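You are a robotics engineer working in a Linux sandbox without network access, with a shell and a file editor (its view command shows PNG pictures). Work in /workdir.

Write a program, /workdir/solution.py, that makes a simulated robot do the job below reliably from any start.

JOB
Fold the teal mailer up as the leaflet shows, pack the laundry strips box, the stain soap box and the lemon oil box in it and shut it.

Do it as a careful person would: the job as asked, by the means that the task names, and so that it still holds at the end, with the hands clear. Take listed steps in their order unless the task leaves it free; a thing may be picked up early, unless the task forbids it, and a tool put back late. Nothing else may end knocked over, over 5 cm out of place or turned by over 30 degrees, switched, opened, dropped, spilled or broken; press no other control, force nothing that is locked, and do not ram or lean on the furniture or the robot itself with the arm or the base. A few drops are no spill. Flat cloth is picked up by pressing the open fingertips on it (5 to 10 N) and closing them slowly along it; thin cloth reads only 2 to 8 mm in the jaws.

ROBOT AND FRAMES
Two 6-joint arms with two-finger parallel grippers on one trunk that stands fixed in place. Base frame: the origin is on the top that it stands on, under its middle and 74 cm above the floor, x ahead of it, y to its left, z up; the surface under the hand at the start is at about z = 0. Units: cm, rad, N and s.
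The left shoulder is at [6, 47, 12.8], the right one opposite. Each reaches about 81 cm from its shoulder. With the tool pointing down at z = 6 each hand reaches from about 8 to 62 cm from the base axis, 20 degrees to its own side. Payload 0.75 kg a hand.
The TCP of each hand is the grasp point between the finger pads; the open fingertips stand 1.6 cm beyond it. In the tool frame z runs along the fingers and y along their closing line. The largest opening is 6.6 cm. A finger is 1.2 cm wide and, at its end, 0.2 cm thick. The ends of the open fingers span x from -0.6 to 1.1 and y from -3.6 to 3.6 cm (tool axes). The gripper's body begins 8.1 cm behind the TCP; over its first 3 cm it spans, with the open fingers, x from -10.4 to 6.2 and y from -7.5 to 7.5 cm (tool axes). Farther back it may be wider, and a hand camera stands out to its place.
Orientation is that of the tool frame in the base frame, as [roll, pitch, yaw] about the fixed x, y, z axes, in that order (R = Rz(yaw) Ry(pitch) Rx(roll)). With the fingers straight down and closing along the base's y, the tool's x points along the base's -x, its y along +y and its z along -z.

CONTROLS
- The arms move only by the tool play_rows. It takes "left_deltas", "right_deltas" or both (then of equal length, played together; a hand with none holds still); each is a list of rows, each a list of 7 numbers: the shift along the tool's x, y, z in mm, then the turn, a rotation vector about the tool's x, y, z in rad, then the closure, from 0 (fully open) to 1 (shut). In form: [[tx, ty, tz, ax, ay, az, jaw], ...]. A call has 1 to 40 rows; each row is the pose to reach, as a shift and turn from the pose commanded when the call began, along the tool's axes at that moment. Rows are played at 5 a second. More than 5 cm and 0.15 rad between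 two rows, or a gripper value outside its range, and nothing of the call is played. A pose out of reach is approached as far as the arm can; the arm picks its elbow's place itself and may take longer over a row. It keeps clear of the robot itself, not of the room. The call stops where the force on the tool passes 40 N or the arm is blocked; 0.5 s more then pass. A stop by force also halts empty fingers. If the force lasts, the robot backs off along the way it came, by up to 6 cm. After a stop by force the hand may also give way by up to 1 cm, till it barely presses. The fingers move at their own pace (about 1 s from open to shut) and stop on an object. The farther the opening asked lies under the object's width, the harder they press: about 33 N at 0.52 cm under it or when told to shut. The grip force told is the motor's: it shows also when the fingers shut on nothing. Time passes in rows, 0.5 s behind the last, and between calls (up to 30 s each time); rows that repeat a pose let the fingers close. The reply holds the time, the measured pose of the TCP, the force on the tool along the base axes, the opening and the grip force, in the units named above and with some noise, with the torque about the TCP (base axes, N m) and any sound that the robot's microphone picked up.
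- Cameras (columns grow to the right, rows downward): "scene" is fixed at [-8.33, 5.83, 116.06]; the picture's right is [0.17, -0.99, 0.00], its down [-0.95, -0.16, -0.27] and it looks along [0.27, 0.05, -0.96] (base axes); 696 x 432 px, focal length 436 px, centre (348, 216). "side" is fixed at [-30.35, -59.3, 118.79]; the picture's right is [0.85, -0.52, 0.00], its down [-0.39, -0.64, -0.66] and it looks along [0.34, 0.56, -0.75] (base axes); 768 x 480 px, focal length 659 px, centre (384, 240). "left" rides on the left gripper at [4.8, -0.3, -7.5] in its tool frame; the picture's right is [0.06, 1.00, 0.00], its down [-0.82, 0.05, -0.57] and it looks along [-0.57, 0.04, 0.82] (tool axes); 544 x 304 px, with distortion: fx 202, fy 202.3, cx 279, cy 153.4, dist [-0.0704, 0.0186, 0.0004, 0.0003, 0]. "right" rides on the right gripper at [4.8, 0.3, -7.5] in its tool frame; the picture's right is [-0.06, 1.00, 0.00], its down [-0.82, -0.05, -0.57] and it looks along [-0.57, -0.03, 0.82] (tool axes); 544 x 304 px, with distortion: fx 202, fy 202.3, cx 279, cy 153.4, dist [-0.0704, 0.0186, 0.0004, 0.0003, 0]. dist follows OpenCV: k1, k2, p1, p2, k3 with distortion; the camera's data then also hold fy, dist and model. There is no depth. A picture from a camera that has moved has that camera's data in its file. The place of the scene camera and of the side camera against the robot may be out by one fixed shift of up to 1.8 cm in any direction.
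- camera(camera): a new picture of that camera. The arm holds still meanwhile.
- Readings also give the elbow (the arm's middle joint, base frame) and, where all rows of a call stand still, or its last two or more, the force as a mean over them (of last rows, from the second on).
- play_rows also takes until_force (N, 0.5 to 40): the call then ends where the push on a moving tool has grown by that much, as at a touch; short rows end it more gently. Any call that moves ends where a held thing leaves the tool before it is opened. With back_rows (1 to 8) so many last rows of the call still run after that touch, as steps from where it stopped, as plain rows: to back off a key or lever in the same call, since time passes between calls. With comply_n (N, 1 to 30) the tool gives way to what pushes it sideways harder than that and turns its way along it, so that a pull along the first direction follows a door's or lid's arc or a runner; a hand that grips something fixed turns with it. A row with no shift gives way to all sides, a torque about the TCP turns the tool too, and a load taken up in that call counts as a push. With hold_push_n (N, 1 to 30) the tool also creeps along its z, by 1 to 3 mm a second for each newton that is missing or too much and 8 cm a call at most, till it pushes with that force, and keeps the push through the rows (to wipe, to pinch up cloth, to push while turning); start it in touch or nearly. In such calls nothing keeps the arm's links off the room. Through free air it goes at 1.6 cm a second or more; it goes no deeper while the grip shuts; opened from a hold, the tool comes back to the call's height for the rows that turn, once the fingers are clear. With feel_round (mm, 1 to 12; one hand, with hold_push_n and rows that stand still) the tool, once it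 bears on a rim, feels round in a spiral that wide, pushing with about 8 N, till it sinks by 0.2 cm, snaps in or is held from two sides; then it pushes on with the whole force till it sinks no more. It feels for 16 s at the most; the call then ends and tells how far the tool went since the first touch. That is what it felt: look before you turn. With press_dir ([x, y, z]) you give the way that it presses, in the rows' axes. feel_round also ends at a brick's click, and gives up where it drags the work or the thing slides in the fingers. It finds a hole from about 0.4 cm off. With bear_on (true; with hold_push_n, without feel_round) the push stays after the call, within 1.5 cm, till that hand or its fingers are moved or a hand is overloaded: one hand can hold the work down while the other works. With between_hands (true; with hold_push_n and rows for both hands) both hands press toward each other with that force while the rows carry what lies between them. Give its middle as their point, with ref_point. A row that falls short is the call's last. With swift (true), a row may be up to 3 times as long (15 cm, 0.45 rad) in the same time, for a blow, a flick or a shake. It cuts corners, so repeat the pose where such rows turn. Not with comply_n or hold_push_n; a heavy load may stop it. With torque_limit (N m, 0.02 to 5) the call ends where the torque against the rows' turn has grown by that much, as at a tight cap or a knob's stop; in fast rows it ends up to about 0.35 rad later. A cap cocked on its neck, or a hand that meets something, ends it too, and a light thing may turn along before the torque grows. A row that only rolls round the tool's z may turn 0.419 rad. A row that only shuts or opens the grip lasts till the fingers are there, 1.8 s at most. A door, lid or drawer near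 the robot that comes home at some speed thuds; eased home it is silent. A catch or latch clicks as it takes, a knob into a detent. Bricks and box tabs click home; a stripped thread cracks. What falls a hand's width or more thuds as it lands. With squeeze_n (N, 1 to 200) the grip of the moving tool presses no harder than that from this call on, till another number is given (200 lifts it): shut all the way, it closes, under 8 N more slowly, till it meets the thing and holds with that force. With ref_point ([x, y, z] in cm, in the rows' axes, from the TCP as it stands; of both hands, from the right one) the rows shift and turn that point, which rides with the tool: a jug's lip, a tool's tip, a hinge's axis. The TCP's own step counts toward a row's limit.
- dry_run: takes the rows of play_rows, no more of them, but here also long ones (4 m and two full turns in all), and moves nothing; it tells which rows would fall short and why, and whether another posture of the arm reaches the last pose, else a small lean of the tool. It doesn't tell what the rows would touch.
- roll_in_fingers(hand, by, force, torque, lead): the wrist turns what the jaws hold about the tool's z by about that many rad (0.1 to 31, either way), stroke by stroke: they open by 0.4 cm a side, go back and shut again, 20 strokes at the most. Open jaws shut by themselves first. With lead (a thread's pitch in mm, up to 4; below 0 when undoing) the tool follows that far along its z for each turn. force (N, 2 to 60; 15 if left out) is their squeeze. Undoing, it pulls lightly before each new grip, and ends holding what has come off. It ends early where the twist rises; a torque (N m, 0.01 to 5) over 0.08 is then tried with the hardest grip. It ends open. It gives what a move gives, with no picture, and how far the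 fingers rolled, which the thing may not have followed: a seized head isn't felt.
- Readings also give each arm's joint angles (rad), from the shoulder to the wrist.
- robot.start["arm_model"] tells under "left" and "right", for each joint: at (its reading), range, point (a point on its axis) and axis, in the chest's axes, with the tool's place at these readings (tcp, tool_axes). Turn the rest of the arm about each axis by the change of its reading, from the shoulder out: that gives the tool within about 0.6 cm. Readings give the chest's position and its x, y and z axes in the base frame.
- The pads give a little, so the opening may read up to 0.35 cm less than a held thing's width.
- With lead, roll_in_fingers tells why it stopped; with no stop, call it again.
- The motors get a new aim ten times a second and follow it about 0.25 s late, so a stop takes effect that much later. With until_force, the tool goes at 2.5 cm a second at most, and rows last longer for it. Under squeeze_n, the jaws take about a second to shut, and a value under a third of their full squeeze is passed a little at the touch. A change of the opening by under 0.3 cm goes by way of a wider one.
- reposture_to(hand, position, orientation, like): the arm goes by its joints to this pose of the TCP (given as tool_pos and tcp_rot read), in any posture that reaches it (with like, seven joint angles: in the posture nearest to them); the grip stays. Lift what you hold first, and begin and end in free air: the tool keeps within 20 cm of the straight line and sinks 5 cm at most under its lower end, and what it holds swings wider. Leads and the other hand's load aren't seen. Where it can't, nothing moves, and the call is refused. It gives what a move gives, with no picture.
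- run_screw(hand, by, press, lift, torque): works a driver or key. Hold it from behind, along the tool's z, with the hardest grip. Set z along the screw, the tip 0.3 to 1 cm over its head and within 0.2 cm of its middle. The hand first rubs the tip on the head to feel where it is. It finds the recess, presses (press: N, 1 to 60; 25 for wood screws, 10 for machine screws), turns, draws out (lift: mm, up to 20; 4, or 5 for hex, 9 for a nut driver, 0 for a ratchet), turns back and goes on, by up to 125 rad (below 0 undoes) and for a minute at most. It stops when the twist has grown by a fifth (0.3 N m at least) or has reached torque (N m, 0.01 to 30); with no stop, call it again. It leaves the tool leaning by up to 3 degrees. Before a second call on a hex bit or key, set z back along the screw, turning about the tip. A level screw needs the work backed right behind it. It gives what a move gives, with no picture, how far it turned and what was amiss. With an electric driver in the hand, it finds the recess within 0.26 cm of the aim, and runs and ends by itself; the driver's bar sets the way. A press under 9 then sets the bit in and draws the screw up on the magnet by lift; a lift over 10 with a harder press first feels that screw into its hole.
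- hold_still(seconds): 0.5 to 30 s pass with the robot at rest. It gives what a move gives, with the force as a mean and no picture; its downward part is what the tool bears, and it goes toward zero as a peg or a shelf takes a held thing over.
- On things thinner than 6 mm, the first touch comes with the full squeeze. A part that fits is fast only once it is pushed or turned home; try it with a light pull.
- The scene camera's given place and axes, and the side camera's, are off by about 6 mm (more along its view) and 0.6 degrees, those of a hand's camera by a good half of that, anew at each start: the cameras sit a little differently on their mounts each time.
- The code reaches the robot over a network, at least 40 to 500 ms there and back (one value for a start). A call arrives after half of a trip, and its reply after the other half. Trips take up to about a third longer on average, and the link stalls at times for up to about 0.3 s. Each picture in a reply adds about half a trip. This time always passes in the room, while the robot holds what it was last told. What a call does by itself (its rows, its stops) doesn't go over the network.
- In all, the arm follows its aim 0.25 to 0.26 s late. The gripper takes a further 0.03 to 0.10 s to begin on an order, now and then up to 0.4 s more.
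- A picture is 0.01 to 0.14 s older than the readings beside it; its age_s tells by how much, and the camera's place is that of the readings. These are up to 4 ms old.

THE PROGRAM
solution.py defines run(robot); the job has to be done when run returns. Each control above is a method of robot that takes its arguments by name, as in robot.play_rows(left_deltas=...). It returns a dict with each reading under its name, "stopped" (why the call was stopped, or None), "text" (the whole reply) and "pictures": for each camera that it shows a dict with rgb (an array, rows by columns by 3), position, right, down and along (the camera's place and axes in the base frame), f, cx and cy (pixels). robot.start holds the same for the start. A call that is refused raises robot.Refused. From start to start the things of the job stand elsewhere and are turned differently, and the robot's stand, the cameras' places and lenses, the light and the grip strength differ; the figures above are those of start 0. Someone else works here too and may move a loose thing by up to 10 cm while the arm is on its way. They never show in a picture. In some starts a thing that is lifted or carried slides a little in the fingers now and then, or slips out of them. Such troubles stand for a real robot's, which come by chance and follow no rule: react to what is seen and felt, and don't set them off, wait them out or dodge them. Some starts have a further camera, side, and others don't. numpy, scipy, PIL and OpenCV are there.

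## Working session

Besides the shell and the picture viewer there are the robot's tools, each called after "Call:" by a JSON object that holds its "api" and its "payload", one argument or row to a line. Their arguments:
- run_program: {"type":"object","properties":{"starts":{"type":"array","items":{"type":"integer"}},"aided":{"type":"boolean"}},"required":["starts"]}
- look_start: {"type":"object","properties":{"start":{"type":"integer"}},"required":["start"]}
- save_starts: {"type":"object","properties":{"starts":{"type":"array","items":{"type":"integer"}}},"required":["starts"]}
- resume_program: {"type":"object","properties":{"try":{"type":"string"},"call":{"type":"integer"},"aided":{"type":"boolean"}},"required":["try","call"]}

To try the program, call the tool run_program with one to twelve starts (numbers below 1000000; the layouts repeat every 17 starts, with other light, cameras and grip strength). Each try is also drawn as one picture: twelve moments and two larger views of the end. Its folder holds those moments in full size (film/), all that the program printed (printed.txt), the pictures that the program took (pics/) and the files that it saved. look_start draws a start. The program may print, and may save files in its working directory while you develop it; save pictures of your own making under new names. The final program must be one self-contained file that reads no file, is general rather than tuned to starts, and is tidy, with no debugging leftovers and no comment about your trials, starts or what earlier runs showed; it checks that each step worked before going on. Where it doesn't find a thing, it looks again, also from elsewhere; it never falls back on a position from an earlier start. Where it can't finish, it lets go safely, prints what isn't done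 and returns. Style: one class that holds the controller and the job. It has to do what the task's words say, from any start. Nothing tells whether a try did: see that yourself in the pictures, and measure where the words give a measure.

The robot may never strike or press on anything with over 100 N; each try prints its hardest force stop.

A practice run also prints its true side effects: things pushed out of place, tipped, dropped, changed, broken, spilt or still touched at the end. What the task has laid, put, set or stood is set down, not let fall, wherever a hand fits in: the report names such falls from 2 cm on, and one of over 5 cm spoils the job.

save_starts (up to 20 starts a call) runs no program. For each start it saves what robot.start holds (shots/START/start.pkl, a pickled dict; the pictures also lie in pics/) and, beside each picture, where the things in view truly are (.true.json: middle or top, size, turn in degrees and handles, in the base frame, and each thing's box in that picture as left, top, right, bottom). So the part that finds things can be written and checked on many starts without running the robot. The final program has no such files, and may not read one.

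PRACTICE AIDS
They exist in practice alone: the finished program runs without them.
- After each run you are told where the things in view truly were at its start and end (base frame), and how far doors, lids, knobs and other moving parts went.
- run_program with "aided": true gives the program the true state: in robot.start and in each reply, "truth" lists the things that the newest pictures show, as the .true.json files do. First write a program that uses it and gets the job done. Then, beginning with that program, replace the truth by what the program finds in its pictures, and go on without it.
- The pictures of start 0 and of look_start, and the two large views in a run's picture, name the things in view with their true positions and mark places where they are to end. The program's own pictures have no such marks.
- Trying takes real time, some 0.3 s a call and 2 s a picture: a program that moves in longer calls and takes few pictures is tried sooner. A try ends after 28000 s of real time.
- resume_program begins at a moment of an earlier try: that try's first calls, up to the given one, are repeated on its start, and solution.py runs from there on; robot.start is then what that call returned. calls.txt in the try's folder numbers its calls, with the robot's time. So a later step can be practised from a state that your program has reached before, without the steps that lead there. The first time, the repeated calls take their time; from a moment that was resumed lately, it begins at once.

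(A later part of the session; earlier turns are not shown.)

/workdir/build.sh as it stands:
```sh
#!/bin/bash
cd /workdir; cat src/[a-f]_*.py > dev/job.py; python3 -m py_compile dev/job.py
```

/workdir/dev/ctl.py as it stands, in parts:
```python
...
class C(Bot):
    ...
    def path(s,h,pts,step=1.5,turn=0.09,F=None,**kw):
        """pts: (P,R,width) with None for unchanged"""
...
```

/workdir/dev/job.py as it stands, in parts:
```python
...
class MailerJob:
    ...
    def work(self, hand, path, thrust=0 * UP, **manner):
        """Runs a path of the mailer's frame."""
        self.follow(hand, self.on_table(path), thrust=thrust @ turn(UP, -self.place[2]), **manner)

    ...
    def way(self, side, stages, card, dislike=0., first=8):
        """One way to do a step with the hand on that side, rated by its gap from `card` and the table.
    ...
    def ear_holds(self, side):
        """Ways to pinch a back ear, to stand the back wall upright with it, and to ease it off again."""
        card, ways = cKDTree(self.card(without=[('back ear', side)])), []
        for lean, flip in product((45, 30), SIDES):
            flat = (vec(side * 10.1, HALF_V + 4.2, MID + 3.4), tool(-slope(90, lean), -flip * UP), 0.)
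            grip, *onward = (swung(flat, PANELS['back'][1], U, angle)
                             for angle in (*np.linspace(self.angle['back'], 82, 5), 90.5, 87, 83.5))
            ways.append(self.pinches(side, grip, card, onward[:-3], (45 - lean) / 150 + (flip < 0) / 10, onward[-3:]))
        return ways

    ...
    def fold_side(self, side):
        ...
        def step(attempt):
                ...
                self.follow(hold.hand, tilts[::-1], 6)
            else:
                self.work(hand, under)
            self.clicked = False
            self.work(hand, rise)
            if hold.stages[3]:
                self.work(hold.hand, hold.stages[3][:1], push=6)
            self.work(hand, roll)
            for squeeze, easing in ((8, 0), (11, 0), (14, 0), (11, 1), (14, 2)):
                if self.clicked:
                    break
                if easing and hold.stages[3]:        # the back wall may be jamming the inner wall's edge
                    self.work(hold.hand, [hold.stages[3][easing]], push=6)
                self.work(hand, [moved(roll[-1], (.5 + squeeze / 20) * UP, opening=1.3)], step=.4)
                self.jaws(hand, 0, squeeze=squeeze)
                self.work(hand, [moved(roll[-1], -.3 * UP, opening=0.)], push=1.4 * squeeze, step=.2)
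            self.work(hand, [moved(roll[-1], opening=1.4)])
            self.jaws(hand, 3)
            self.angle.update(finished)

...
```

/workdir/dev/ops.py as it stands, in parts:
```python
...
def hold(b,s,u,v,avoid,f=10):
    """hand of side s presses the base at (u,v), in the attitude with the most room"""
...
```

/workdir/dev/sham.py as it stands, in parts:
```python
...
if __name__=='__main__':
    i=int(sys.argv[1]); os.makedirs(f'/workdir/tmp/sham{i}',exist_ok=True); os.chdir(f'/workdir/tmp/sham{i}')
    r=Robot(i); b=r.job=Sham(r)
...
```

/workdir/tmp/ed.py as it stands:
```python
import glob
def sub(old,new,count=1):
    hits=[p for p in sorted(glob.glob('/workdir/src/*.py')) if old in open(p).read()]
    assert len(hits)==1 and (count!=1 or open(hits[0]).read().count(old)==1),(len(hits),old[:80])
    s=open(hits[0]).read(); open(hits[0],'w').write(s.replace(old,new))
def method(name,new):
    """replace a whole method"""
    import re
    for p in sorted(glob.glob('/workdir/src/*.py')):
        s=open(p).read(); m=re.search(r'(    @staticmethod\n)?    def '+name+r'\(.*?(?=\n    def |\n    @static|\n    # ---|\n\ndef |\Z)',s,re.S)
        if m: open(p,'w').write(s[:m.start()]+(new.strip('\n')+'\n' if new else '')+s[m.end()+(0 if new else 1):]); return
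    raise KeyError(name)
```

```bash
cd /workdir; cat > tmp/p.py <<'E'
import sys; sys.path.insert(0,'/workdir/tmp')
from ed import *
sub('''"""Ways to pinch a back ear, to stand the back wall upright with it, and to ease it off again."""''',
    '''"""Ways to pinch a back ear, to stand the back wall up with it, and to rock it to and fro.

        The wall is held short of upright, since leaning inward it would bar the side wall's way.
        """''')
sub('82, 5), 90.5, 87, 83.5))','82, 5), 87, 89.5, 84))')
sub('for squeeze, easing in ((8, 0)','for squeeze, rocking in ((8, 0)')
sub('''                if easing and hold.stages[3]:        # the back wall may be jamming the inner wall's edge
                    self.work(hold.hand, [hold.stages[3][easing]], push=6)''',
'''                if rocking and hold.stages[3]:       # the back wall or its ear may be in the way
                    self.work(hold.hand, [hold.stages[3][rocking]], push=6)''')
E
python tmp/p.py && ./build.sh && diff solution.py dev/job.py; cp dev/job.py solution.py && cp solution.py tmp/job_D.py && python -m py_compile solution.py && python -c "import solution; print('ok', solution.run)"
```

```text
1218c1218,1221
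<         """Ways to pinch a back ear, to stand the back wall upright with it, and to ease it off again."""
---
>         """Ways to pinch a back ear, to stand the back wall up with it, and to rock it to and fro.
> 
>         The wall is held short of upright, since leaning inward it would bar the side wall's way.
>         """
1223c1226
<                              for angle in (*np.linspace(self.angle['back'], 82, 5), 90.5, 87, 83.5))
---
>                              for angle in (*np.linspace(self.angle['back'], 82, 5), 87, 89.5, 84))
1550c1553
<             for squeeze, easing in ((8, 0), (11, 0), (14, 0), (11, 1), (14, 2)):
---
>             for squeeze, rocking in ((8, 0), (11, 0), (14, 0), (11, 1), (14, 2)):
1553,1554c1556,1557
<                 if easing and hold.stages[3]:        # the back wall may be jamming the inner wall's edge
<                     self.work(hold.hand, [hold.stages[3][easing]], push=6)
---
>                 if rocking and hold.stages[3]:       # the back wall or its ear may be in the way
>                     self.work(hold.hand, [hold.stages[3][rocking]], push=6)
ok <function run at 0x7fcad9785620>
```

Call:
{"api": "run_program", "payload": {
  "starts": [121,122,123,124,125,126,127,128,129,130],
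  "aided": false
}}

```text
start 121: the program ran to its end; ended at 1326 s after 759 calls; force stops 0; side effects: none; picture: runs/091_start121/film.png
truly, at the start (base frame, cm): teal mailer middle [10.8, 20.3, 0.2], turned -111.0 degrees; laundry strips box middle [27.7, -22.1, 1.7], turned -76.0 degrees; teal mailer inside top [11.2, 20.2, 0.3], turned -111.0 degrees; stain soap box middle [18.9, -24.3, 1.8], turned -76.0 degrees; lemon oil box middle [10.7, -26.4, 1.8], turned -76.0 degrees; teal mailer tuck flap middle [38.0, 9.8, 0.2], turned to -0.0 degrees (shut 90.0, open 0.0); teal mailer lid middle [29.2, 13.2, 0.2], turned to -0.0 degrees (shut 90.0, open 0.0); teal mailer left lid wing middle [33.6, 24.2, 0.2], turned to 0.0 degrees (shut 90.0, open 0.0); teal mailer right lid wing middle [25.0, 2.1, 0.2], turned to 0.0 degrees (shut 90.0, open 0.0); teal mailer back wall middle [20.1, 16.7, 0.2], turned to -0.0 degrees (shut 90.0, open 0.0); small black board middle [19.2, -24.3, 0.5], turned -76.0 degrees; teal mailer left back ear middle [24.6, 28.8, 0.2], turned to 0.0 degrees (shut 90.0, open 0.0); teal mailer right back ear middle [15.3, 4.8, 0.2], turned to 0.0 degrees (shut 90.0, open 0.0); teal mailer left outer wall middle [15.9, 33.3, 0.2], turned to 0.0 degrees (shut 90.0, open 0.0); teal mailer right outer wall middle [5.8, 7.4, 0.2], turned to 0.0 degrees (shut 90.0, open 0.0); teal mailer left wall top middle [17.3, 36.9, 0.2], turned to 0.0 degrees (shut 90.0, open 0.0)
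truly, at the end (base frame, cm): teal mailer middle [36.4, 2.0, 0.2], turned -62.0 degrees; laundry strips box middle [39.4, -2.5, 1.1], turned 29.0 degrees; teal mailer inside top [36.7, 2.2, 0.3], turned -62.0 degrees; stain soap box middle [34.3, 6.9, 1.2], turned 29.0 degrees; lemon oil box middle [36.9, 2.4, 1.2], turned 29.0 degrees; teal mailer left wall top middle [31.6, 10.8, 7.3], turned to 79.3 degrees (shut 90.0, open 0.0); teal mailer left front ear middle [28.2, 9.0, 3.8], turned to 89.6 degrees (shut 90.0, open 0.0); teal mailer left lid wing middle [32.2, 10.1, 4.4], turned to 92.9 degrees (shut 90.0, open 0.0); teal mailer left outer wall middle [31.4, 11.1, 3.7], turned to 89.7 degrees (shut 90.0, open 0.0); teal mailer left inner wall middle [31.8, 10.5, 3.9], turned to 100.1 degrees (shut 90.0, open 0.0); teal mailer right wall top middle [41.1, -6.8, 7.3], turned to 83.4 degrees (shut 90.0, open 0.0); teal mailer right front ear middle [37.7, -8.6, 3.8], turned to 89.5 degrees (shut 90.0, open 0.0); teal mailer front wall middle [30.4, -1.2, 3.7], turned to 84.6 degrees (shut 90.0, open 0.0); teal mailer tuck flap middle [31.0, -0.9, 3.6], turned to 87.2 degrees (shut 90.0, open 0.0); teal mailer lid middle [36.5, 2.1, 7.0], turned to 92.2 degrees (shut 90.0, open 0.0); teal mailer left back ear middle [34.7, 12.5, 3.6], turned to 89.6 degrees (shut 90.0, open 0.0)
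truly, parts that move: teal mailer tuck flap turns from 90 (shut) to 0 (open) degrees: -0 at the start, -0 to 128.3 on the way, 87.2 at the end; teal mailer lid turns from 90 (shut) to 0 (open) degrees: -0 at the start, -0 to 92.2 on the way, 92.2 at the end; teal mailer left lid wing turns from 90 (shut) to 0 (open) degrees: 0 at the start, 0 to 172 on the way, 92.9 at the end; teal mailer right lid wing turns from 90 (shut) to 0 (open) degrees: 0 at the start, 0 to 172 on the way, 92.4 at the end; teal mailer back wall turns from 90 (shut) to 0 (open) degrees: -0 at the start, -0.1 to 91.1 on the way, 89.9 at the end; teal mailer left back ear turns from 90 (shut) to 0 (open) degrees: 0 at the start, 0 to 145.5 on the way, 89.6 at the end; teal mailer right back ear turns from 90 (shut) to 0 (open) degrees: 0 at the start, 0 to 142.7 on the way, 89.6 at the end; teal mailer left outer wall turns from 90 (shut) to 0 (open) degrees: 0 at the start, 0 to 90.3 on the way, 89.7 at the end
The mailer is folded, packed and shut.

start 122: the program ran to its end; ended at 1322 s after 853 calls; force stops 0; side effects: none; picture: runs/091_start122/film.png
truly, at the start (base frame, cm): teal mailer middle [6.5, 22.9, 0.2], turned -78.0 degrees; laundry strips box middle [26.9, -7.0, 1.7], turned -23.0 degrees; teal mailer inside top [6.9, 23.0, 0.3], turned -78.0 degrees; stain soap box middle [23.4, -15.4, 1.8], turned -23.0 degrees; lemon oil box middle [20.1, -23.2, 1.8], turned -23.0 degrees; small black board middle [23.5, -15.1, 0.5], turned -23.0 degrees; teal mailer tuck flap middle [35.0, 28.9, 0.2], turned to -0.0 degrees (shut 90.0, open 0.0); teal mailer lid middle [25.8, 27.0, 0.2], turned to -0.0 degrees (shut 90.0, open 0.0); teal mailer right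 lid wing middle [28.3, 15.4, 0.2], turned to 0.0 degrees (shut 90.0, open 0.0); teal mailer left lid wing middle [23.4, 38.6, 0.2], turned to 0.0 degrees (shut 90.0, open 0.0); teal mailer back wall middle [16.2, 24.9, 0.2], turned to -0.0 degrees (shut 90.0, open 0.0); teal mailer right back ear middle [18.7, 12.3, 0.2], turned to 0.0 degrees (shut 90.0, open 0.0); teal mailer right inner wall middle [10.9, 1.7, 0.2], turned to 0.0 degrees (shut 90.0, open 0.0); teal mailer right wall top middle [10.2, 5.5, 0.2], turned to 0.0 degrees (shut 90.0, open 0.0); teal mailer left back ear middle [13.4, 37.5, 0.2], turned to 0.0 degrees (shut 90.0, open 0.0); teal mailer right outer wall middle [9.4, 9.3, 0.2], turned to 0.0 degrees (shut 90.0, open 0.0)
truly, at the end (base frame, cm): teal mailer middle [43.6, -0.4, 0.2], turned -46.0 degrees; laundry strips box middle [47.8, -3.1, 1.1], turned 45.0 degrees; teal mailer inside top [43.9, -0.1, 0.3], turned -46.0 degrees; stain soap box middle [40.1, 4.2, 1.2], turned -136.0 degrees; lemon oil box middle [43.8, 0.6, 1.2], turned -135.0 degrees; teal mailer left wall top middle [36.6, 6.8, 7.3], turned to 80.0 degrees (shut 90.0, open 0.0); teal mailer left front ear middle [33.9, 4.1, 3.8], turned to 89.6 degrees (shut 90.0, open 0.0); teal mailer left lid wing middle [37.4, 6.1, 4.4], turned to 93.7 degrees (shut 90.0, open 0.0); teal mailer left outer wall middle [36.4, 7.0, 3.7], turned to 89.7 degrees (shut 90.0, open 0.0); teal mailer left inner wall middle [36.9, 6.5, 3.9], turned to 99.3 degrees (shut 90.0, open 0.0); teal mailer left back ear middle [39.1, 9.2, 3.5], turned to 89.6 degrees (shut 90.0, open 0.0); teal mailer front wall middle [38.9, -5.1, 3.7], turned to 85.6 degrees (shut 90.0, open 0.0); teal mailer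 tuck flap middle [39.2, -4.7, 3.6], turned to 88.5 degrees (shut 90.0, open 0.0); teal mailer lid middle [43.7, -0.4, 7.0], turned to 91.0 degrees (shut 90.0, open 0.0); teal mailer right wall top middle [50.6, -7.6, 7.3], turned to 83.6 degrees (shut 90.0, open 0.0); teal mailer right front ear middle [47.9, -10.2, 3.8], turned to 89.5 degrees (shut 90.0, open 0.0)
truly, parts that move: teal mailer tuck flap turns from 90 (shut) to 0 (open) degrees: -0 at the start, -0 to 128 on the way, 88.5 at the end; teal mailer lid turns from 90 (shut) to 0 (open) degrees: -0 at the start, -0 to 91.1 on the way, 91 at the end; teal mailer right lid wing turns from 90 (shut) to 0 (open) degrees: 0 at the start, 0 to 172 on the way, 92.2 at the end; teal mailer left lid wing turns from 90 (shut) to 0 (open) degrees: 0 at the start, 0 to 172 on the way, 93.7 at the end; teal mailer back wall turns from 90 (shut) to 0 (open) degrees: -0 at the start, -0.1 to 91.1 on the way, 91.1 at the end; teal mailer right back ear turns from 90 (shut) to 0 (open) degrees: 0 at the start, 0 to 147.9 on the way, 89.6 at the end; teal mailer right inner wall turns from 90 (shut) to 0 (open) degrees: 0 at the start, 0 to 108.9 on the way, 95.8 at the end; teal mailer right wall top turns from 90 (shut) to 0 (open) degrees: 0 at the start, 0 to 85.2 on the way, 83.6 at the end
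The mailer is folded, packed and shut.

start 123: the program ran to its end; ended at 1068 s after 736 calls; force stops 0; side effects: none; picture: runs/091_start123/film.png
truly, at the start (base frame, cm): teal mailer middle [10.0, 23.1, 0.2], turned -64.0 degrees; laundry strips box middle [16.9, -22.8, 1.7], turned 128.0 degrees; teal mailer inside top [10.4, 23.3, 0.3], turned -64.0 degrees; stain soap box middle [24.1, -17.3, 1.8], turned 128.0 degrees; lemon oil box middle [30.9, -12.1, 1.8], turned 128.0 degrees; teal mailer right inner wall middle [19.4, 3.6, 0.2], turned to 0.0 degrees (shut 90.0, open 0.0); small black board middle [23.9, -17.4, 0.5], turned 128.0 degrees; teal mailer right wall top middle [17.8, 7.1, 0.2], turned to 0.0 degrees (shut 90.0, open 0.0); teal mailer right lid wing middle [33.0, 21.0, 0.2], turned to 0.0 degrees (shut 90.0, open 0.0); teal mailer right back ear middle [24.5, 15.8, 0.2], turned to 0.0 degrees (shut 90.0, open 0.0); teal mailer right outer wall middle [16.1, 10.6, 0.2], turned to 0.0 degrees (shut 90.0, open 0.0); teal mailer lid middle [27.8, 31.7, 0.2], turned to -0.0 degrees (shut 90.0, open 0.0); teal mailer back wall middle [19.0, 27.4, 0.2], turned to -0.0 degrees (shut 90.0, open 0.0); teal mailer right front ear middle [6.8, 7.2, 0.2], turned to -0.0 degrees (shut 90.0, open 0.0); teal mailer tuck flap middle [36.3, 35.8, 0.2], turned to -0.0 degrees (shut 90.0, open 0.0); teal mailer left lid wing middle [22.7, 42.4, 0.2], turned to 0.0 degrees (shut 90.0, open 0.0)
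truly, at the end (base frame, cm): teal mailer middle [39.9, -0.8, 0.2], turned -46.0 degrees; laundry strips box middle [43.8, -3.9, 1.1], turned -136.0 degrees; teal mailer inside top [40.2, -0.6, 0.3], turned -46.0 degrees; stain soap box middle [36.3, 3.5, 1.2], turned -136.0 degrees; lemon oil box middle [39.9, 0.0, 1.2], turned 44.0 degrees; teal mailer left wall top middle [33.0, 6.4, 7.3], turned to 81.7 degrees (shut 90.0, open 0.0); teal mailer left front ear middle [30.2, 3.7, 3.8], turned to 89.5 degrees (shut 90.0, open 0.0); teal mailer left outer wall middle [32.7, 6.6, 3.7], turned to 89.6 degrees (shut 90.0, open 0.0); teal mailer left lid wing middle [33.8, 6.0, 4.4], turned to 91.9 degrees (shut 90.0, open 0.0); teal mailer left inner wall middle [33.2, 6.1, 3.9], turned to 97.7 degrees (shut 90.0, open 0.0); teal mailer front wall middle [35.1, -5.5, 3.7], turned to 84.5 degrees (shut 90.0, open 0.0); teal mailer tuck flap middle [35.6, -5.0, 3.6], turned to 86.1 degrees (shut 90.0, open 0.0); teal mailer lid middle [40.1, -0.6, 7.0], turned to 93.2 degrees (shut 90.0, open 0.0); teal mailer right wall top middle [46.9, -8.0, 7.3], turned to 82.9 degrees (shut 90.0, open 0.0); teal mailer left back ear middle [35.5, 8.9, 3.6], turned to 89.6 degrees (shut 90.0, open 0.0); teal mailer right front ear middle [44.1, -10.7, 3.8], turned to 89.5 degrees (shut 90.0, open 0.0)
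truly, parts that move: teal mailer right inner wall turns from 90 (shut) to 0 (open) degrees: 0 at the start, 0 to 101.1 on the way, 96.8 at the end; teal mailer right wall top turns from 90 (shut) to 0 (open) degrees: 0 at the start, 0 to 82.9 on the way, 82.9 at the end; teal mailer right lid wing turns from 90 (shut) to 0 (open) degrees: 0 at the start, 0 to 172 on the way, 91.6 at the end; teal mailer right back ear turns from 90 (shut) to 0 (open) degrees: 0 at the start, 0 to 146.7 on the way, 89.5 at the end; teal mailer right outer wall turns from 90 (shut) to 0 (open) degrees: 0 at the start, -0.8 to 90.3 on the way, 89.6 at the end; teal mailer lid turns from 90 (shut) to 0 (open) degrees: -0 at the start, -0.2 to 93.2 on the way, 93.2 at the end; teal mailer back wall turns from 90 (shut) to 0 (open) degrees: -0 at the start, -0.1 to 88.9 on the way, 88.9 at the end; teal mailer right front ear turns from 90 (shut) to 0 (open) degrees: -0 at the start, -77 to 103.5 on the way, 89.5 at the end
The mailer is folded, packed and shut.

start 124: the program ran to its end; ended at 356 s after 253 calls; force stops 0; side effects: none; picture: runs/091_start124/film.png
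truly, at the start (base frame, cm): teal mailer middle [9.7, 28.1, 0.2], turned -90.0 degrees; laundry strips box middle [15.1, -15.4, 1.7], turned 72.0 degrees; teal mailer inside top [10.1, 28.1, 0.3], turned -90.0 degrees; stain soap box middle [23.7, -18.2, 1.8], turned 72.0 degrees; lemon oil box middle [31.8, -20.7, 1.8], turned 72.0 degrees; teal mailer tuck flap middle [38.9, 28.3, 0.2], turned to -0.0 degrees (shut 90.0, open 0.0); small black board middle [23.5, -18.1, 0.5], turned 72.0 degrees; teal mailer lid middle [29.4, 28.2, 0.2], turned to -0.0 degrees (shut 90.0, open 0.0); teal mailer left lid wing middle [29.4, 40.1, 0.2], turned to 0.0 degrees (shut 90.0, open 0.0); teal mailer right lid wing middle [29.6, 16.3, 0.2], turned to 0.0 degrees (shut 90.0, open 0.0); teal mailer back wall middle [19.7, 28.2, 0.2], turned to -0.0 degrees (shut 90.0, open 0.0); teal mailer left back ear middle [19.5, 41.0, 0.2], turned to 0.0 degrees (shut 90.0, open 0.0); teal mailer right back ear middle [19.6, 15.3, 0.2], turned to 0.0 degrees (shut 90.0, open 0.0); teal mailer right inner wall middle [9.8, 6.5, 0.2], turned to 0.0 degrees (shut 90.0, open 0.0); teal mailer right wall top middle [9.8, 10.3, 0.2], turned to 0.0 degrees (shut 90.0, open 0.0); teal mailer left outer wall middle [9.6, 42.0, 0.2], turned to 0.0 degrees (shut 90.0, open 0.0)
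truly, at the end (base frame, cm): teal mailer middle [25.2, 20.1, 0.2], turned -103.0 degrees; laundry strips box middle [15.1, -15.4, 1.7], turned 72.0 degrees; teal mailer inside top [25.6, 20.1, 0.3], turned -103.0 degrees; stain soap box middle [23.7, -18.2, 1.8], turned 72.0 degrees; lemon oil box middle [31.8, -20.7, 1.8], turned 72.0 degrees; teal mailer front wall middle [17.3, 22.0, 3.2], turned to 61.4 degrees (shut 90.0, open 0.0); teal mailer right front ear middle [14.4, 9.5, 3.2], turned to 0.0 degrees (shut 90.0, open 0.0); teal mailer right lid wing middle [38.0, 4.9, 9.6], turned to 0.1 degrees (shut 90.0, open 0.0); teal mailer back wall middle [34.0, 18.1, 2.6], turned to 43.6 degrees (shut 90.0, open 0.0); teal mailer lid middle [40.7, 16.5, 9.5], turned to 2.2 degrees (shut 90.0, open 0.0); teal mailer right outer wall middle [22.0, 6.6, 0.2], turned to 0.3 degrees (shut 90.0, open 0.0); teal mailer left front ear middle [20.4, 34.5, 3.2], turned to 0.0 degrees (shut 90.0, open 0.0); teal mailer right back ear middle [30.9, 5.6, 2.5], turned to 0.0 degrees (shut 90.0, open 0.0); teal mailer right wall top middle [21.1, 2.8, 0.2], turned to -0.0 degrees (shut 90.0, open 0.0); teal mailer right inner wall middle [20.2, -0.9, 0.2], turned to -0.0 degrees (shut 90.0, open 0.0); teal mailer tuck flap middle [47.1, 15.0, 16.3], turned to 0.1 degrees (shut 90.0, open 0.0)
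truly, parts that move: teal mailer tuck flap turns from 90 (shut) to 0 (open) degrees: -0 at the start, -0 to 0.1 on the way, 0.1 at the end; teal mailer lid turns from 90 (shut) to 0 (open) degrees: -0 at the start, -0 to 4.4 on the way, 2.2 at the end; teal mailer left lid wing turns from 90 (shut) to 0 (open) degrees: 0 at the start, 0 to 0.1 on the way, 0.1 at the end; teal mailer right lid wing turns from 90 (shut) to 0 (open) degrees: 0 at the start, 0 to 0.1 on the way, 0.1 at the end; teal mailer back wall turns from 90 (shut) to 0 (open) degrees: -0 at the start, -0.1 to 64.4 on the way, 43.6 at the end; teal mailer left back ear turns from 90 (shut) to 0 (open) degrees: 0 at the start, 0 to 0 on the way, 0 at the end; teal mailer right back ear turns from 90 (shut) to 0 (open) degrees: 0 at the start, 0 to 0 on the way, 0 at the end; teal mailer right inner wall turns from 90 (shut) to 0 (open) degrees: 0 at the start, 0 to 0 on the way, -0 at the end
Starting the step afresh: the mailer has moved
Starting the step afresh: the fingers closed on nothing
Starting the step afresh: the mailer has moved
Starting the step afresh: the mailer has moved
Starting the step afresh: the mailer has moved
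Starting the step afresh: the mailer has moved
Starting the step afresh: the fingers closed on nothing
Stopped, since it did not take in 6 tries. Not done: fold in the right back ear; fold in the right front ear; fold in the left back ear; fold in the left front ear; fold the right side wall; fold the left side wall; pack the laundry strips box; pack the stain soap box; pack the lemon oil box; fold the tuck flap; fold the right wing; fold the left wing; shut the lid

start 125: the program ran to its end; ended at 1393 s after 793 calls; force stops 0; side effects: none; picture: runs/091_start125/film.png
truly, at the start (base frame, cm): teal mailer middle [3.7, 18.8, 0.2], turned -95.0 degrees; laundry strips box middle [25.3, -28.4, 1.7], turned 179.0 degrees; teal mailer inside top [4.1, 18.8, 0.3], turned -95.0 degrees; stain soap box middle [25.6, -19.3, 1.8], turned 179.0 degrees; lemon oil box middle [25.8, -10.8, 1.8], turned 179.0 degrees; small black board middle [25.6, -19.6, 0.5], turned 179.0 degrees; teal mailer tuck flap middle [32.7, 16.1, 0.2], turned to -0.0 degrees (shut 90.0, open 0.0); teal mailer lid middle [23.3, 17.0, 0.2], turned to -0.0 degrees (shut 90.0, open 0.0); teal mailer right lid wing middle [22.3, 5.1, 0.2], turned to 0.0 degrees (shut 90.0, open 0.0); teal mailer left lid wing middle [24.5, 28.8, 0.2], turned to 0.0 degrees (shut 90.0, open 0.0); teal mailer back wall middle [13.6, 17.9, 0.2], turned to -0.0 degrees (shut 90.0, open 0.0); teal mailer right back ear middle [12.3, 5.1, 0.2], turned to 0.0 degrees (shut 90.0, open 0.0); teal mailer left back ear middle [14.6, 30.7, 0.2], turned to 0.0 degrees (shut 90.0, open 0.0); teal mailer right inner wall middle [1.7, -2.7, 0.2], turned to 0.0 degrees (shut 90.0, open 0.0); teal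 mailer right outer wall middle [2.4, 5.0, 0.2], turned to 0.0 degrees (shut 90.0, open 0.0); teal mailer left outer wall middle [5.0, 32.6, 0.2], turned to 0.0 degrees (shut 90.0, open 0.0)
truly, at the end (base frame, cm): teal mailer middle [40.1, -3.2, 0.2], turned -46.0 degrees; laundry strips box middle [44.0, -6.5, 1.1], turned 46.0 degrees; stain soap box middle [37.0, 1.0, 1.2], turned 44.0 degrees; lemon oil box middle [40.5, -2.6, 1.2], turned -135.0 degrees; teal mailer front wall middle [35.3, -7.9, 3.7], turned to 83.8 degrees (shut 90.0, open 0.0); teal mailer tuck flap middle [35.9, -7.3, 3.6], turned to 83.5 degrees (shut 90.0, open 0.0); teal mailer lid middle [40.6, -2.8, 7.0], turned to 95.5 degrees (shut 90.0, open 0.0); teal mailer left wall top middle [33.1, 4.0, 7.3], turned to 78.6 degrees (shut 90.0, open 0.0); teal mailer right wall top middle [47.1, -10.4, 7.3], turned to 80.0 degrees (shut 90.0, open 0.0); small black board middle [25.6, -19.6, 0.5], turned 179.0 degrees; teal mailer right front ear middle [44.3, -13.1, 3.9], turned to 89.6 degrees (shut 90.0, open 0.0); teal mailer left front ear middle [30.4, 1.3, 3.9], turned to 89.5 degrees (shut 90.0, open 0.0); teal mailer right lid wing middle [46.9, -9.3, 4.4], turned to 92.4 degrees (shut 90.0, open 0.0); teal mailer left lid wing middle [34.3, 3.7, 4.4], turned to 92.6 degrees (shut 90.0, open 0.0); teal mailer right inner wall middle [46.9, -10.1, 3.9], turned to 99.3 degrees (shut 90.0, open 0.0); teal mailer left inner wall middle [33.4, 3.7, 3.9], turned to 100.7 degrees (shut 90.0, open 0.0)
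truly, parts that move: teal mailer tuck flap turns from 90 (shut) to 0 (open) degrees: -0 at the start, -0 to 127.4 on the way, 83.5 at the end; teal mailer lid turns from 90 (shut) to 0 (open) degrees: -0 at the start, -0 to 95.8 on the way, 95.5 at the end; teal mailer right lid wing turns from 90 (shut) to 0 (open) degrees: 0 at the start, 0 to 172 on the way, 92.4 at the end; teal mailer left lid wing turns from 90 (shut) to 0 (open) degrees: 0 at the start, 0 to 172 on the way, 92.6 at the end; teal mailer back wall turns from 90 (shut) to 0 (open) degrees: -0 at the start, -0 to 87.5 on the way, 86.4 at the end; teal mailer right back ear turns from 90 (shut) to 0 (open) degrees: 0 at the start, 0 to 141.7 on the way, 89.5 at the end; teal mailer left back ear turns from 90 (shut) to 0 (open) degrees: 0 at the start, -0.1 to 141.9 on the way, 89.6 at the end; teal mailer right inner wall turns from 90 (shut) to 0 (open) degrees: 0 at the start, 0 to 109.5 on the way, 99.3 at the end
Starting the step afresh: stopped (right hand): the held thing left the tool; the commanded pose is now the measured one
The left hand met something on its way out: stopped in row 5 (right hand): the held thing left the tool; the commanded pose is now the measured one
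The mailer is folded, packed and shut.

start 126: the program ran to its end; ended at 1169 s after 702 calls; force stops 0; side effects: none; picture: runs/091_start126/film.png
truly, at the start (base frame, cm): teal mailer middle [5.0, 18.2, 0.2], turned -104.0 degrees; laundry strips box middle [9.4, -23.9, 1.7], turned 73.0 degrees; teal mailer inside top [5.4, 18.1, 0.3], turned -104.0 degrees; stain soap box middle [18.1, -26.6, 1.8], turned 73.0 degrees; lemon oil box middle [26.2, -29.1, 1.8], turned 73.0 degrees; teal mailer tuck flap middle [33.3, 11.2, 0.2], turned to -0.0 degrees (shut 90.0, open 0.0); teal mailer right lid wing middle [21.3, 1.9, 0.2], turned to 0.0 degrees (shut 90.0, open 0.0); teal mailer lid middle [24.2, 13.4, 0.2], turned to -0.0 degrees (shut 90.0, open 0.0); teal mailer right back ear middle [11.4, 3.3, 0.2], turned to 0.0 degrees (shut 90.0, open 0.0); teal mailer left lid wing middle [27.1, 24.9, 0.2], turned to 0.0 degrees (shut 90.0, open 0.0); teal mailer back wall middle [14.7, 15.8, 0.2], turned to -0.0 degrees (shut 90.0, open 0.0); small black board middle [17.8, -26.5, 0.5], turned 73.0 degrees; teal mailer left back ear middle [17.6, 28.3, 0.2], turned to 0.0 degrees (shut 90.0, open 0.0); teal mailer right outer wall middle [1.6, 4.7, 0.2], turned to 0.0 degrees (shut 90.0, open 0.0); teal mailer right inner wall middle [-0.2, -2.8, 0.2], turned to 0.0 degrees (shut 90.0, open 0.0); teal mailer left outer wall middle [8.4, 31.7, 0.2], turned to 0.0 degrees (shut 90.0, open 0.0)
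truly, at the end (base frame, cm): teal mailer middle [27.6, -7.6, 0.2], turned -105.0 degrees; laundry strips box middle [26.7, -13.0, 1.1], turned 166.0 degrees; teal mailer inside top [28.0, -7.7, 0.3], turned -105.0 degrees; stain soap box middle [29.7, -2.3, 1.2], turned 164.0 degrees; lemon oil box middle [28.1, -7.5, 1.2], turned 165.0 degrees; teal mailer right wall top middle [25.0, -17.3, 7.3], turned to 84.5 degrees (shut 90.0, open 0.0); teal mailer right front ear middle [21.4, -16.3, 3.7], turned to 89.5 degrees (shut 90.0, open 0.0); teal mailer right lid wing middle [25.5, -16.4, 4.4], turned to 92.6 degrees (shut 90.0, open 0.0); teal mailer right outer wall middle [24.9, -17.6, 3.7], turned to 89.6 degrees (shut 90.0, open 0.0); teal mailer right inner wall middle [25.1, -16.9, 3.8], turned to 94.9 degrees (shut 90.0, open 0.0); teal mailer lid middle [27.9, -7.7, 7.0], turned to 92.9 degrees (shut 90.0, open 0.0); teal mailer right back ear middle [28.4, -18.2, 3.6], turned to 89.6 degrees (shut 90.0, open 0.0); teal mailer front wall middle [21.2, -5.9, 3.7], turned to 86.4 degrees (shut 90.0, open 0.0); teal mailer tuck flap middle [21.8, -6.0, 3.6], turned to 86.5 degrees (shut 90.0, open 0.0); teal mailer left wall top middle [30.3, 2.0, 7.3], turned to 82.6 degrees (shut 90.0, open 0.0); small black board middle [17.8, -26.5, 0.5], turned 73.0 degrees
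truly, parts that move: teal mailer tuck flap turns from 90 (shut) to 0 (open) degrees: -0 at the start, -0 to 130.5 on the way, 86.5 at the end; teal mailer right lid wing turns from 90 (shut) to 0 (open) degrees: 0 at the start, 0 to 172 on the way, 92.6 at the end; teal mailer lid turns from 90 (shut) to 0 (open) degrees: -0 at the start, -0 to 93 on the way, 92.9 at the end; teal mailer right back ear turns from 90 (shut) to 0 (open) degrees: 0 at the start, 0 to 143.8 on the way, 89.6 at the end; teal mailer left lid wing turns from 90 (shut) to 0 (open) degrees: 0 at the start, 0 to 172 on the way, 92.5 at the end; teal mailer back wall turns from 90 (shut) to 0 (open) degrees: -0 at the start, -0.1 to 89.2 on the way, 89.2 at the end; teal mailer left back ear turns from 90 (shut) to 0 (open) degrees: 0 at the start, 0 to 146 on the way, 89.6 at the end; teal mailer right outer wall turns from 90 (shut) to 0 (open) degrees: 0 at the start, 0 to 90.3 on the way, 89.6 at the end
The mailer is folded, packed and shut.

start 127: the program ran to its end; ended at 1124 s after 797 calls; force stops 1, the hardest at 40 N; side effects: none; picture: runs/091_start127/film.png
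truly, at the start (base frame, cm): teal mailer middle [8.5, 25.8, 0.2], turned -61.0 degrees; laundry strips box middle [10.3, -20.3, 1.7], turned 50.0 degrees; teal mailer inside top [8.9, 26.0, 0.3], turned -61.0 degrees; stain soap box middle [17.3, -26.1, 1.8], turned 50.0 degrees; lemon oil box middle [23.9, -31.6, 1.8], turned 50.0 degrees; teal mailer right back ear middle [23.4, 19.4, 0.2], turned to 0.0 degrees (shut 90.0, open 0.0); teal mailer right lid wing middle [31.6, 25.2, 0.2], turned to 0.0 degrees (shut 90.0, open 0.0); small black board middle [17.1, -25.9, 0.5], turned 50.0 degrees; teal mailer right inner wall middle [19.1, 7.0, 0.2], turned to 0.0 degrees (shut 90.0, open 0.0); teal mailer right wall top middle [17.2, 10.3, 0.2], turned to 0.0 degrees (shut 90.0, open 0.0); teal mailer right outer wall middle [15.3, 13.7, 0.2], turned to 0.0 degrees (shut 90.0, open 0.0); teal mailer lid middle [25.7, 35.5, 0.2], turned to -0.0 degrees (shut 90.0, open 0.0); teal mailer back wall middle [17.2, 30.7, 0.2], turned to -0.0 degrees (shut 90.0, open 0.0); teal mailer tuck flap middle [34.0, 40.1, 0.2], turned to -0.0 degrees (shut 90.0, open 0.0); teal mailer right front ear middle [6.3, 9.8, 0.2], turned to -0.0 degrees (shut 90.0, open 0.0); teal mailer front wall middle [-0.1, 21.0, 0.2], turned to 0.0 degrees (shut 90.0, open 0.0)
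truly, at the end (base frame, cm): teal mailer middle [32.7, -7.8, 0.2], turned -121.0 degrees; laundry strips box middle [30.5, -12.6, 1.1], turned 150.0 degrees; teal mailer inside top [33.0, -8.0, 0.3], turned -121.0 degrees; stain soap box middle [35.9, -3.2, 1.2], turned 150.0 degrees; lemon oil box middle [33.4, -8.0, 1.2], turned 149.0 degrees; teal mailer right wall top middle [27.5, -16.4, 7.3], turned to 82.7 degrees (shut 90.0, open 0.0); teal mailer right front ear middle [24.4, -14.5, 3.7], turned to 89.6 degrees (shut 90.0, open 0.0); teal mailer right lid wing middle [28.0, -15.7, 4.4], turned to 91.3 degrees (shut 90.0, open 0.0); teal mailer right inner wall middle [27.7, -16.1, 3.8], turned to 96.7 degrees (shut 90.0, open 0.0); teal mailer right outer wall middle [27.4, -16.7, 3.7], turned to 89.7 degrees (shut 90.0, open 0.0); teal mailer lid middle [32.7, -7.8, 7.0], turned to 91.0 degrees (shut 90.0, open 0.0); teal mailer front wall middle [27.0, -4.4, 3.7], turned to 86.9 degrees (shut 90.0, open 0.0); teal mailer tuck flap middle [27.4, -4.7, 3.6], turned to 88.6 degrees (shut 90.0, open 0.0); small black board middle [17.1, -25.9, 0.5], turned 50.0 degrees; teal mailer back wall middle [38.1, -11.1, 3.7], turned to 91.1 degrees (shut 90.0, open 0.0); teal mailer left wall top middle [37.8, 0.8, 7.3], turned to 81.9 degrees (shut 90.0, open 0.0)
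truly, parts that move: teal mailer right back ear turns from 90 (shut) to 0 (open) degrees: 0 at the start, 0 to 144.4 on the way, 89.6 at the end; teal mailer right lid wing turns from 90 (shut) to 0 (open) degrees: 0 at the start, 0 to 172 on the way, 91.3 at the end; teal mailer right inner wall turns from 90 (shut) to 0 (open) degrees: 0 at the start, 0 to 101.6 on the way, 96.7 at the end; teal mailer right wall top turns from 90 (shut) to 0 (open) degrees: 0 at the start, -0.1 to 82.8 on the way, 82.7 at the end; teal mailer right outer wall turns from 90 (shut) to 0 (open) degrees: 0 at the start, 0 to 90.3 on the way, 89.7 at the end; teal mailer lid turns from 90 (shut) to 0 (open) degrees: -0 at the start, -0 to 91.1 on the way, 91 at the end; teal mailer back wall turns from 90 (shut) to 0 (open) degrees: -0 at the start, -0.1 to 91.1 on the way, 91.1 at the end; teal mailer tuck flap turns from 90 (shut) to 0 (open) degrees: -0 at the start, -0 to 127.8 on the way, 88.6 at the end
Starting the step afresh: stopped in row 5 (left hand): the force on the tool passed its limit at 40 N (the readings are from after the stop); the commanded pose is now the measured one
Starting the step afresh: the box does not show under the hand
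The mailer is folded, packed and shut.

start 128: the program ran to its end; ended at 1310 s after 839 calls; force stops 0; side effects: none; picture: runs/091_start128/film.png
truly, at the start (base frame, cm): teal mailer middle [6.6, 21.0, 0.2], turned -85.0 degrees; laundry strips box middle [1.5, -21.1, 1.7], turned 63.0 degrees; teal mailer inside top [7.0, 21.0, 0.3], turned -85.0 degrees; stain soap box middle [9.6, -25.3, 1.8], turned 63.0 degrees; lemon oil box middle [17.1, -29.1, 1.8], turned 63.0 degrees; teal mailer right lid wing middle [27.4, 11.0, 0.2], turned to 0.0 degrees (shut 90.0, open 0.0); teal mailer right back ear middle [17.6, 9.1, 0.2], turned to 0.0 degrees (shut 90.0, open 0.0); teal mailer right inner wall middle [8.6, -0.5, 0.2], turned to 0.0 degrees (shut 90.0, open 0.0); teal mailer right wall top middle [8.2, 3.3, 0.2], turned to 0.0 degrees (shut 90.0, open 0.0); teal mailer lid middle [26.2, 22.8, 0.2], turned to -0.0 degrees (shut 90.0, open 0.0); teal mailer right outer wall middle [7.9, 7.2, 0.2], turned to 0.0 degrees (shut 90.0, open 0.0); teal mailer tuck flap middle [35.6, 23.7, 0.2], turned to -0.0 degrees (shut 90.0, open 0.0); teal mailer back wall middle [16.5, 21.9, 0.2], turned to -0.0 degrees (shut 90.0, open 0.0); small black board middle [9.3, -25.1, 0.5], turned 63.0 degrees; teal mailer right front ear middle [-2.0, 7.3, 0.2], turned to -0.0 degrees (shut 90.0, open 0.0); teal mailer left lid wing middle [25.2, 34.7, 0.2], turned to 0.0 degrees (shut 90.0, open 0.0)
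truly, at the end (base frame, cm): teal mailer middle [32.0, -8.0, 0.2], turned -105.0 degrees; laundry strips box middle [31.2, -13.1, 1.1], turned 165.0 degrees; stain soap box middle [34.0, -2.7, 1.2], turned 165.0 degrees; lemon oil box middle [32.5, -7.7, 1.2], turned 165.0 degrees; teal mailer right wall top middle [29.4, -17.6, 7.3], turned to 80.8 degrees (shut 90.0, open 0.0); teal mailer right front ear middle [25.8, -16.7, 3.7], turned to 89.6 degrees (shut 90.0, open 0.0); teal mailer right lid wing middle [29.6, -16.7, 4.5], turned to 92.3 degrees (shut 90.0, open 0.0); teal mailer right inner wall middle [29.5, -17.3, 3.9], turned to 98.6 degrees (shut 90.0, open 0.0); teal mailer right outer wall middle [29.3, -18.0, 3.7], turned to 89.7 degrees (shut 90.0, open 0.0); teal mailer lid middle [32.0, -8.0, 7.2], turned to 89.6 degrees (shut 90.0, open 0.0); teal mailer right back ear middle [32.7, -18.5, 3.5], turned to 89.6 degrees (shut 90.0, open 0.0); teal mailer tuck flap middle [26.0, -6.4, 3.9], turned to 90.0 degrees (shut 90.0, open 0.0); teal mailer front wall middle [25.7, -6.3, 3.7], turned to 87.6 degrees (shut 90.0, open 0.0); teal mailer left wall top middle [34.6, 1.7, 7.3], turned to 80.9 degrees (shut 90.0, open 0.0); teal mailer back wall middle [38.1, -9.6, 3.7], turned to 91.1 degrees (shut 90.0, open 0.0); teal mailer left front ear middle [31.1, 2.6, 3.7], turned to 89.6 degrees (shut 90.0, open 0.0)
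truly, parts that move: teal mailer right lid wing turns from 90 (shut) to 0 (open) degrees: 0 at the start, 0 to 172 on the way, 92.3 at the end; teal mailer right back ear turns from 90 (shut) to 0 (open) degrees: 0 at the start, 0 to 144.6 on the way, 89.6 at the end; teal mailer right inner wall turns from 90 (shut) to 0 (open) degrees: 0 at the start, 0 to 109.1 on the way, 98.6 at the end; teal mailer right wall top turns from 90 (shut) to 0 (open) degrees: 0 at the start, 0 to 83.1 on the way, 80.8 at the end; teal mailer lid turns from 90 (shut) to 0 (open) degrees: -0 at the start, -0.5 to 89.6 on the way, 89.6 at the end; teal mailer right outer wall turns from 90 (shut) to 0 (open) degrees: 0 at the start, 0 to 90.3 on the way, 89.7 at the end; teal mailer tuck flap turns from 90 (shut) to 0 (open) degrees: -0 at the start, -0 to 128.6 on the way, 90 at the end; teal mailer back wall turns from 90 (shut) to 0 (open) degrees: -0 at the start, -0.1 to 91.1 on the way, 91.1 at the end
Starting the step afresh: the mailer has moved
The mailer is folded, packed and shut.

start 129: the program ran to its end; ended at 1043 s after 732 calls; force stops 0; side effects: none; picture: runs/091_start129/film.png
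truly, at the start (base frame, cm): teal mailer middle [14.0, 18.4, 0.2], turned -109.0 degrees; laundry strips box middle [8.8, -20.2, 1.7], turned 90.0 degrees; teal mailer inside top [14.4, 18.3, 0.3], turned -109.0 degrees; stain soap box middle [17.9, -20.1, 1.8], turned 90.0 degrees; lemon oil box middle [26.4, -20.1, 1.8], turned 90.0 degrees; teal mailer lid middle [32.7, 12.0, 0.2], turned to -0.0 degrees (shut 90.0, open 0.0); teal mailer tuck flap middle [41.6, 8.9, 0.2], turned to -0.0 degrees (shut 90.0, open 0.0); teal mailer right lid wing middle [28.8, 0.8, 0.2], turned to 0.0 degrees (shut 90.0, open 0.0); teal mailer back wall middle [23.4, 15.2, 0.2], turned to -0.0 degrees (shut 90.0, open 0.0); teal mailer left lid wing middle [36.6, 23.2, 0.2], turned to 0.0 degrees (shut 90.0, open 0.0); teal mailer right back ear middle [19.1, 3.1, 0.2], turned to 0.0 degrees (shut 90.0, open 0.0); small black board middle [17.6, -20.1, 0.5], turned 90.0 degrees; teal mailer left back ear middle [27.5, 27.4, 0.2], turned to 0.0 degrees (shut 90.0, open 0.0); teal mailer right outer wall middle [9.5, 5.3, 0.2], turned to 0.0 degrees (shut 90.0, open 0.0); teal mailer left outer wall middle [18.5, 31.6, 0.2], turned to 0.0 degrees (shut 90.0, open 0.0); teal mailer right wall top middle [8.2, 1.6, 0.2], turned to 0.0 degrees (shut 90.0, open 0.0)
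truly, at the end (base frame, cm): teal mailer middle [29.0, 2.3, 0.2], turned -75.0 degrees; laundry strips box middle [31.5, -2.5, 1.1], turned -164.0 degrees; teal mailer inside top [29.4, 2.4, 0.3], turned -75.0 degrees; stain soap box middle [27.9, 7.4, 1.2], turned -164.0 degrees; lemon oil box middle [29.5, 2.4, 1.2], turned -165.0 degrees; teal mailer left wall top middle [26.3, 11.9, 7.3], turned to 78.9 degrees (shut 90.0, open 0.0); teal mailer right wall top middle [31.6, -7.4, 7.3], turned to 80.7 degrees (shut 90.0, open 0.0); teal mailer left front ear middle [22.6, 10.9, 3.8], turned to 89.6 degrees (shut 90.0, open 0.0); teal mailer left lid wing middle [26.6, 11.1, 4.4], turned to 91.7 degrees (shut 90.0, open 0.0); teal mailer right front ear middle [27.9, -8.4, 3.8], turned to 89.5 degrees (shut 90.0, open 0.0); teal mailer left inner wall middle [26.4, 11.5, 3.9], turned to 100.4 degrees (shut 90.0, open 0.0); teal mailer left outer wall middle [26.3, 12.2, 3.7], turned to 89.7 degrees (shut 90.0, open 0.0); teal mailer right lid wing middle [31.5, -6.5, 4.4], turned to 91.9 degrees (shut 90.0, open 0.0); teal mailer lid middle [29.0, 2.3, 7.0], turned to 91.1 degrees (shut 90.0, open 0.0); teal mailer right inner wall middle [31.5, -7.0, 3.9], turned to 98.6 degrees (shut 90.0, open 0.0); teal mailer right outer wall middle [31.7, -7.7, 3.7], turned to 89.7 degrees (shut 90.0, open 0.0)
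truly, parts that move: teal mailer lid turns from 90 (shut) to 0 (open) degrees: -0 at the start, -1.4 to 91.1 on the way, 91.1 at the end; teal mailer tuck flap turns from 90 (shut) to 0 (open) degrees: -0 at the start, -0 to 128.5 on the way, 88.4 at the end; teal mailer right lid wing turns from 90 (shut) to 0 (open) degrees: 0 at the start, 0 to 172 on the way, 91.9 at the end; teal mailer back wall turns from 90 (shut) to 0 (open) degrees: -0 at the start, -0 to 91.1 on the way, 91 at the end; teal mailer left lid wing turns from 90 (shut) to 0 (open) degrees: 0 at the start, 0 to 172 on the way, 91.7 at the end; teal mailer right back ear turns from 90 (shut) to 0 (open) degrees: 0 at the start, 0 to 140.3 on the way, 89.6 at the end; teal mailer left back ear turns from 90 (shut) to 0 (open) degrees: 0 at the start, 0 to 139.8 on the way, 89.6 at the end; teal mailer right outer wall turns from 90 (shut) to 0 (open) degrees: 0 at the start, 0 to 90.3 on the way, 89.7 at the end
The mailer is folded, packed and shut.

start 130: the program ran to its end; ended at 1194 s after 748 calls; force stops 0; side effects: none; picture: runs/091_start130/film.png
truly, at the start (base frame, cm): teal mailer middle [4.9, 18.8, 0.2], turned -85.0 degrees; laundry strips box middle [18.1, -20.0, 1.7], turned -95.0 degrees; teal mailer inside top [5.3, 18.9, 0.3], turned -85.0 degrees; stain soap box middle [9.0, -19.1, 1.8], turned -95.0 degrees; lemon oil box middle [0.6, -18.3, 1.8], turned -95.0 degrees; teal mailer tuck flap middle [33.9, 21.6, 0.2], turned to -0.0 degrees (shut 90.0, open 0.0); teal mailer right lid wing middle [25.7, 8.9, 0.2], turned to 0.0 degrees (shut 90.0, open 0.0); teal mailer lid middle [24.5, 20.7, 0.2], turned to -0.0 degrees (shut 90.0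, open 0.0); teal mailer right back ear middle [15.8, 6.9, 0.2], turned to 0.0 degrees (shut 90.0, open 0.0); teal mailer back wall middle [14.8, 19.8, 0.2], turned to -0.0 degrees (shut 90.0, open 0.0); small black board middle [9.3, -19.1, 0.5], turned -95.0 degrees; teal mailer left lid wing middle [23.4, 32.5, 0.2], turned to 0.0 degrees (shut 90.0, open 0.0); teal mailer left back ear middle [13.4, 32.6, 0.2], turned to 0.0 degrees (shut 90.0, open 0.0); teal mailer right outer wall middle [6.2, 5.0, 0.2], turned to 0.0 degrees (shut 90.0, open 0.0); teal mailer right wall top middle [6.5, 1.1, 0.2], turned to 0.0 degrees (shut 90.0, open 0.0); teal mailer right inner wall middle [6.9, -2.7, 0.2], turned to 0.0 degrees (shut 90.0, open 0.0)
truly, at the end (base frame, cm): teal mailer middle [35.5, -7.5, 0.2], turned -120.0 degrees; laundry strips box middle [33.6, -12.2, 1.1], turned -30.0 degrees; teal mailer inside top [35.9, -7.7, 0.3], turned -120.0 degrees; stain soap box middle [38.8, -2.9, 1.2], turned -30.0 degrees; lemon oil box middle [36.1, -7.5, 1.2], turned -30.0 degrees; teal mailer right wall top middle [30.4, -16.2, 7.3], turned to 82.8 degrees (shut 90.0, open 0.0); teal mailer right front ear middle [27.2, -14.2, 3.8], turned to 89.5 degrees (shut 90.0, open 0.0); teal mailer right lid wing middle [31.1, -15.5, 4.4], turned to 92.4 degrees (shut 90.0, open 0.0); teal mailer right inner wall middle [30.6, -15.8, 3.8], turned to 96.6 degrees (shut 90.0, open 0.0); teal mailer right outer wall middle [30.3, -16.5, 3.7], turned to 89.6 degrees (shut 90.0, open 0.0); teal mailer lid middle [35.7, -7.6, 7.0], turned to 92.6 degrees (shut 90.0, open 0.0); teal mailer right back ear middle [33.5, -18.0, 3.6], turned to 89.6 degrees (shut 90.0, open 0.0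); teal mailer front wall middle [29.8, -4.1, 3.7], turned to 85.6 degrees (shut 90.0, open 0.0); teal mailer tuck flap middle [30.3, -4.5, 3.6], turned to 86.8 degrees (shut 90.0, open 0.0); teal mailer left wall top middle [40.6, 1.1, 7.3], turned to 81.3 degrees (shut 90.0, open 0.0); small black board middle [9.3, -19.9, 0.5], turned -98.0 degrees
truly, parts that move: teal mailer tuck flap turns from 90 (shut) to 0 (open) degrees: -0 at the start, -0 to 127.9 on the way, 86.8 at the end; teal mailer right lid wing turns from 90 (shut) to 0 (open) degrees: 0 at the start, 0 to 172 on the way, 92.4 at the end; teal mailer lid turns from 90 (shut) to 0 (open) degrees: -0 at the start, -0 to 92.7 on the way, 92.6 at the end; teal mailer right back ear turns from 90 (shut) to 0 (open) degrees: 0 at the start, 0 to 147.1 on the way, 89.6 at the end; teal mailer back wall turns from 90 (shut) to 0 (open) degrees: -0 at the start, -0.1 to 89.5 on the way, 89.5 at the end; teal mailer left lid wing turns from 90 (shut) to 0 (open) degrees: 0 at the start, 0 to 172 on the way, 92 at the end; teal mailer left back ear turns from 90 (shut) to 0 (open) degrees: 0 at the start, 0 to 140.8 on the way, 89.6 at the end; teal mailer right outer wall turns from 90 (shut) to 0 (open) degrees: 0 at the start, 0 to 90.3 on the way, 89.6 at the end
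The mailer is folded, packed and shut.
```

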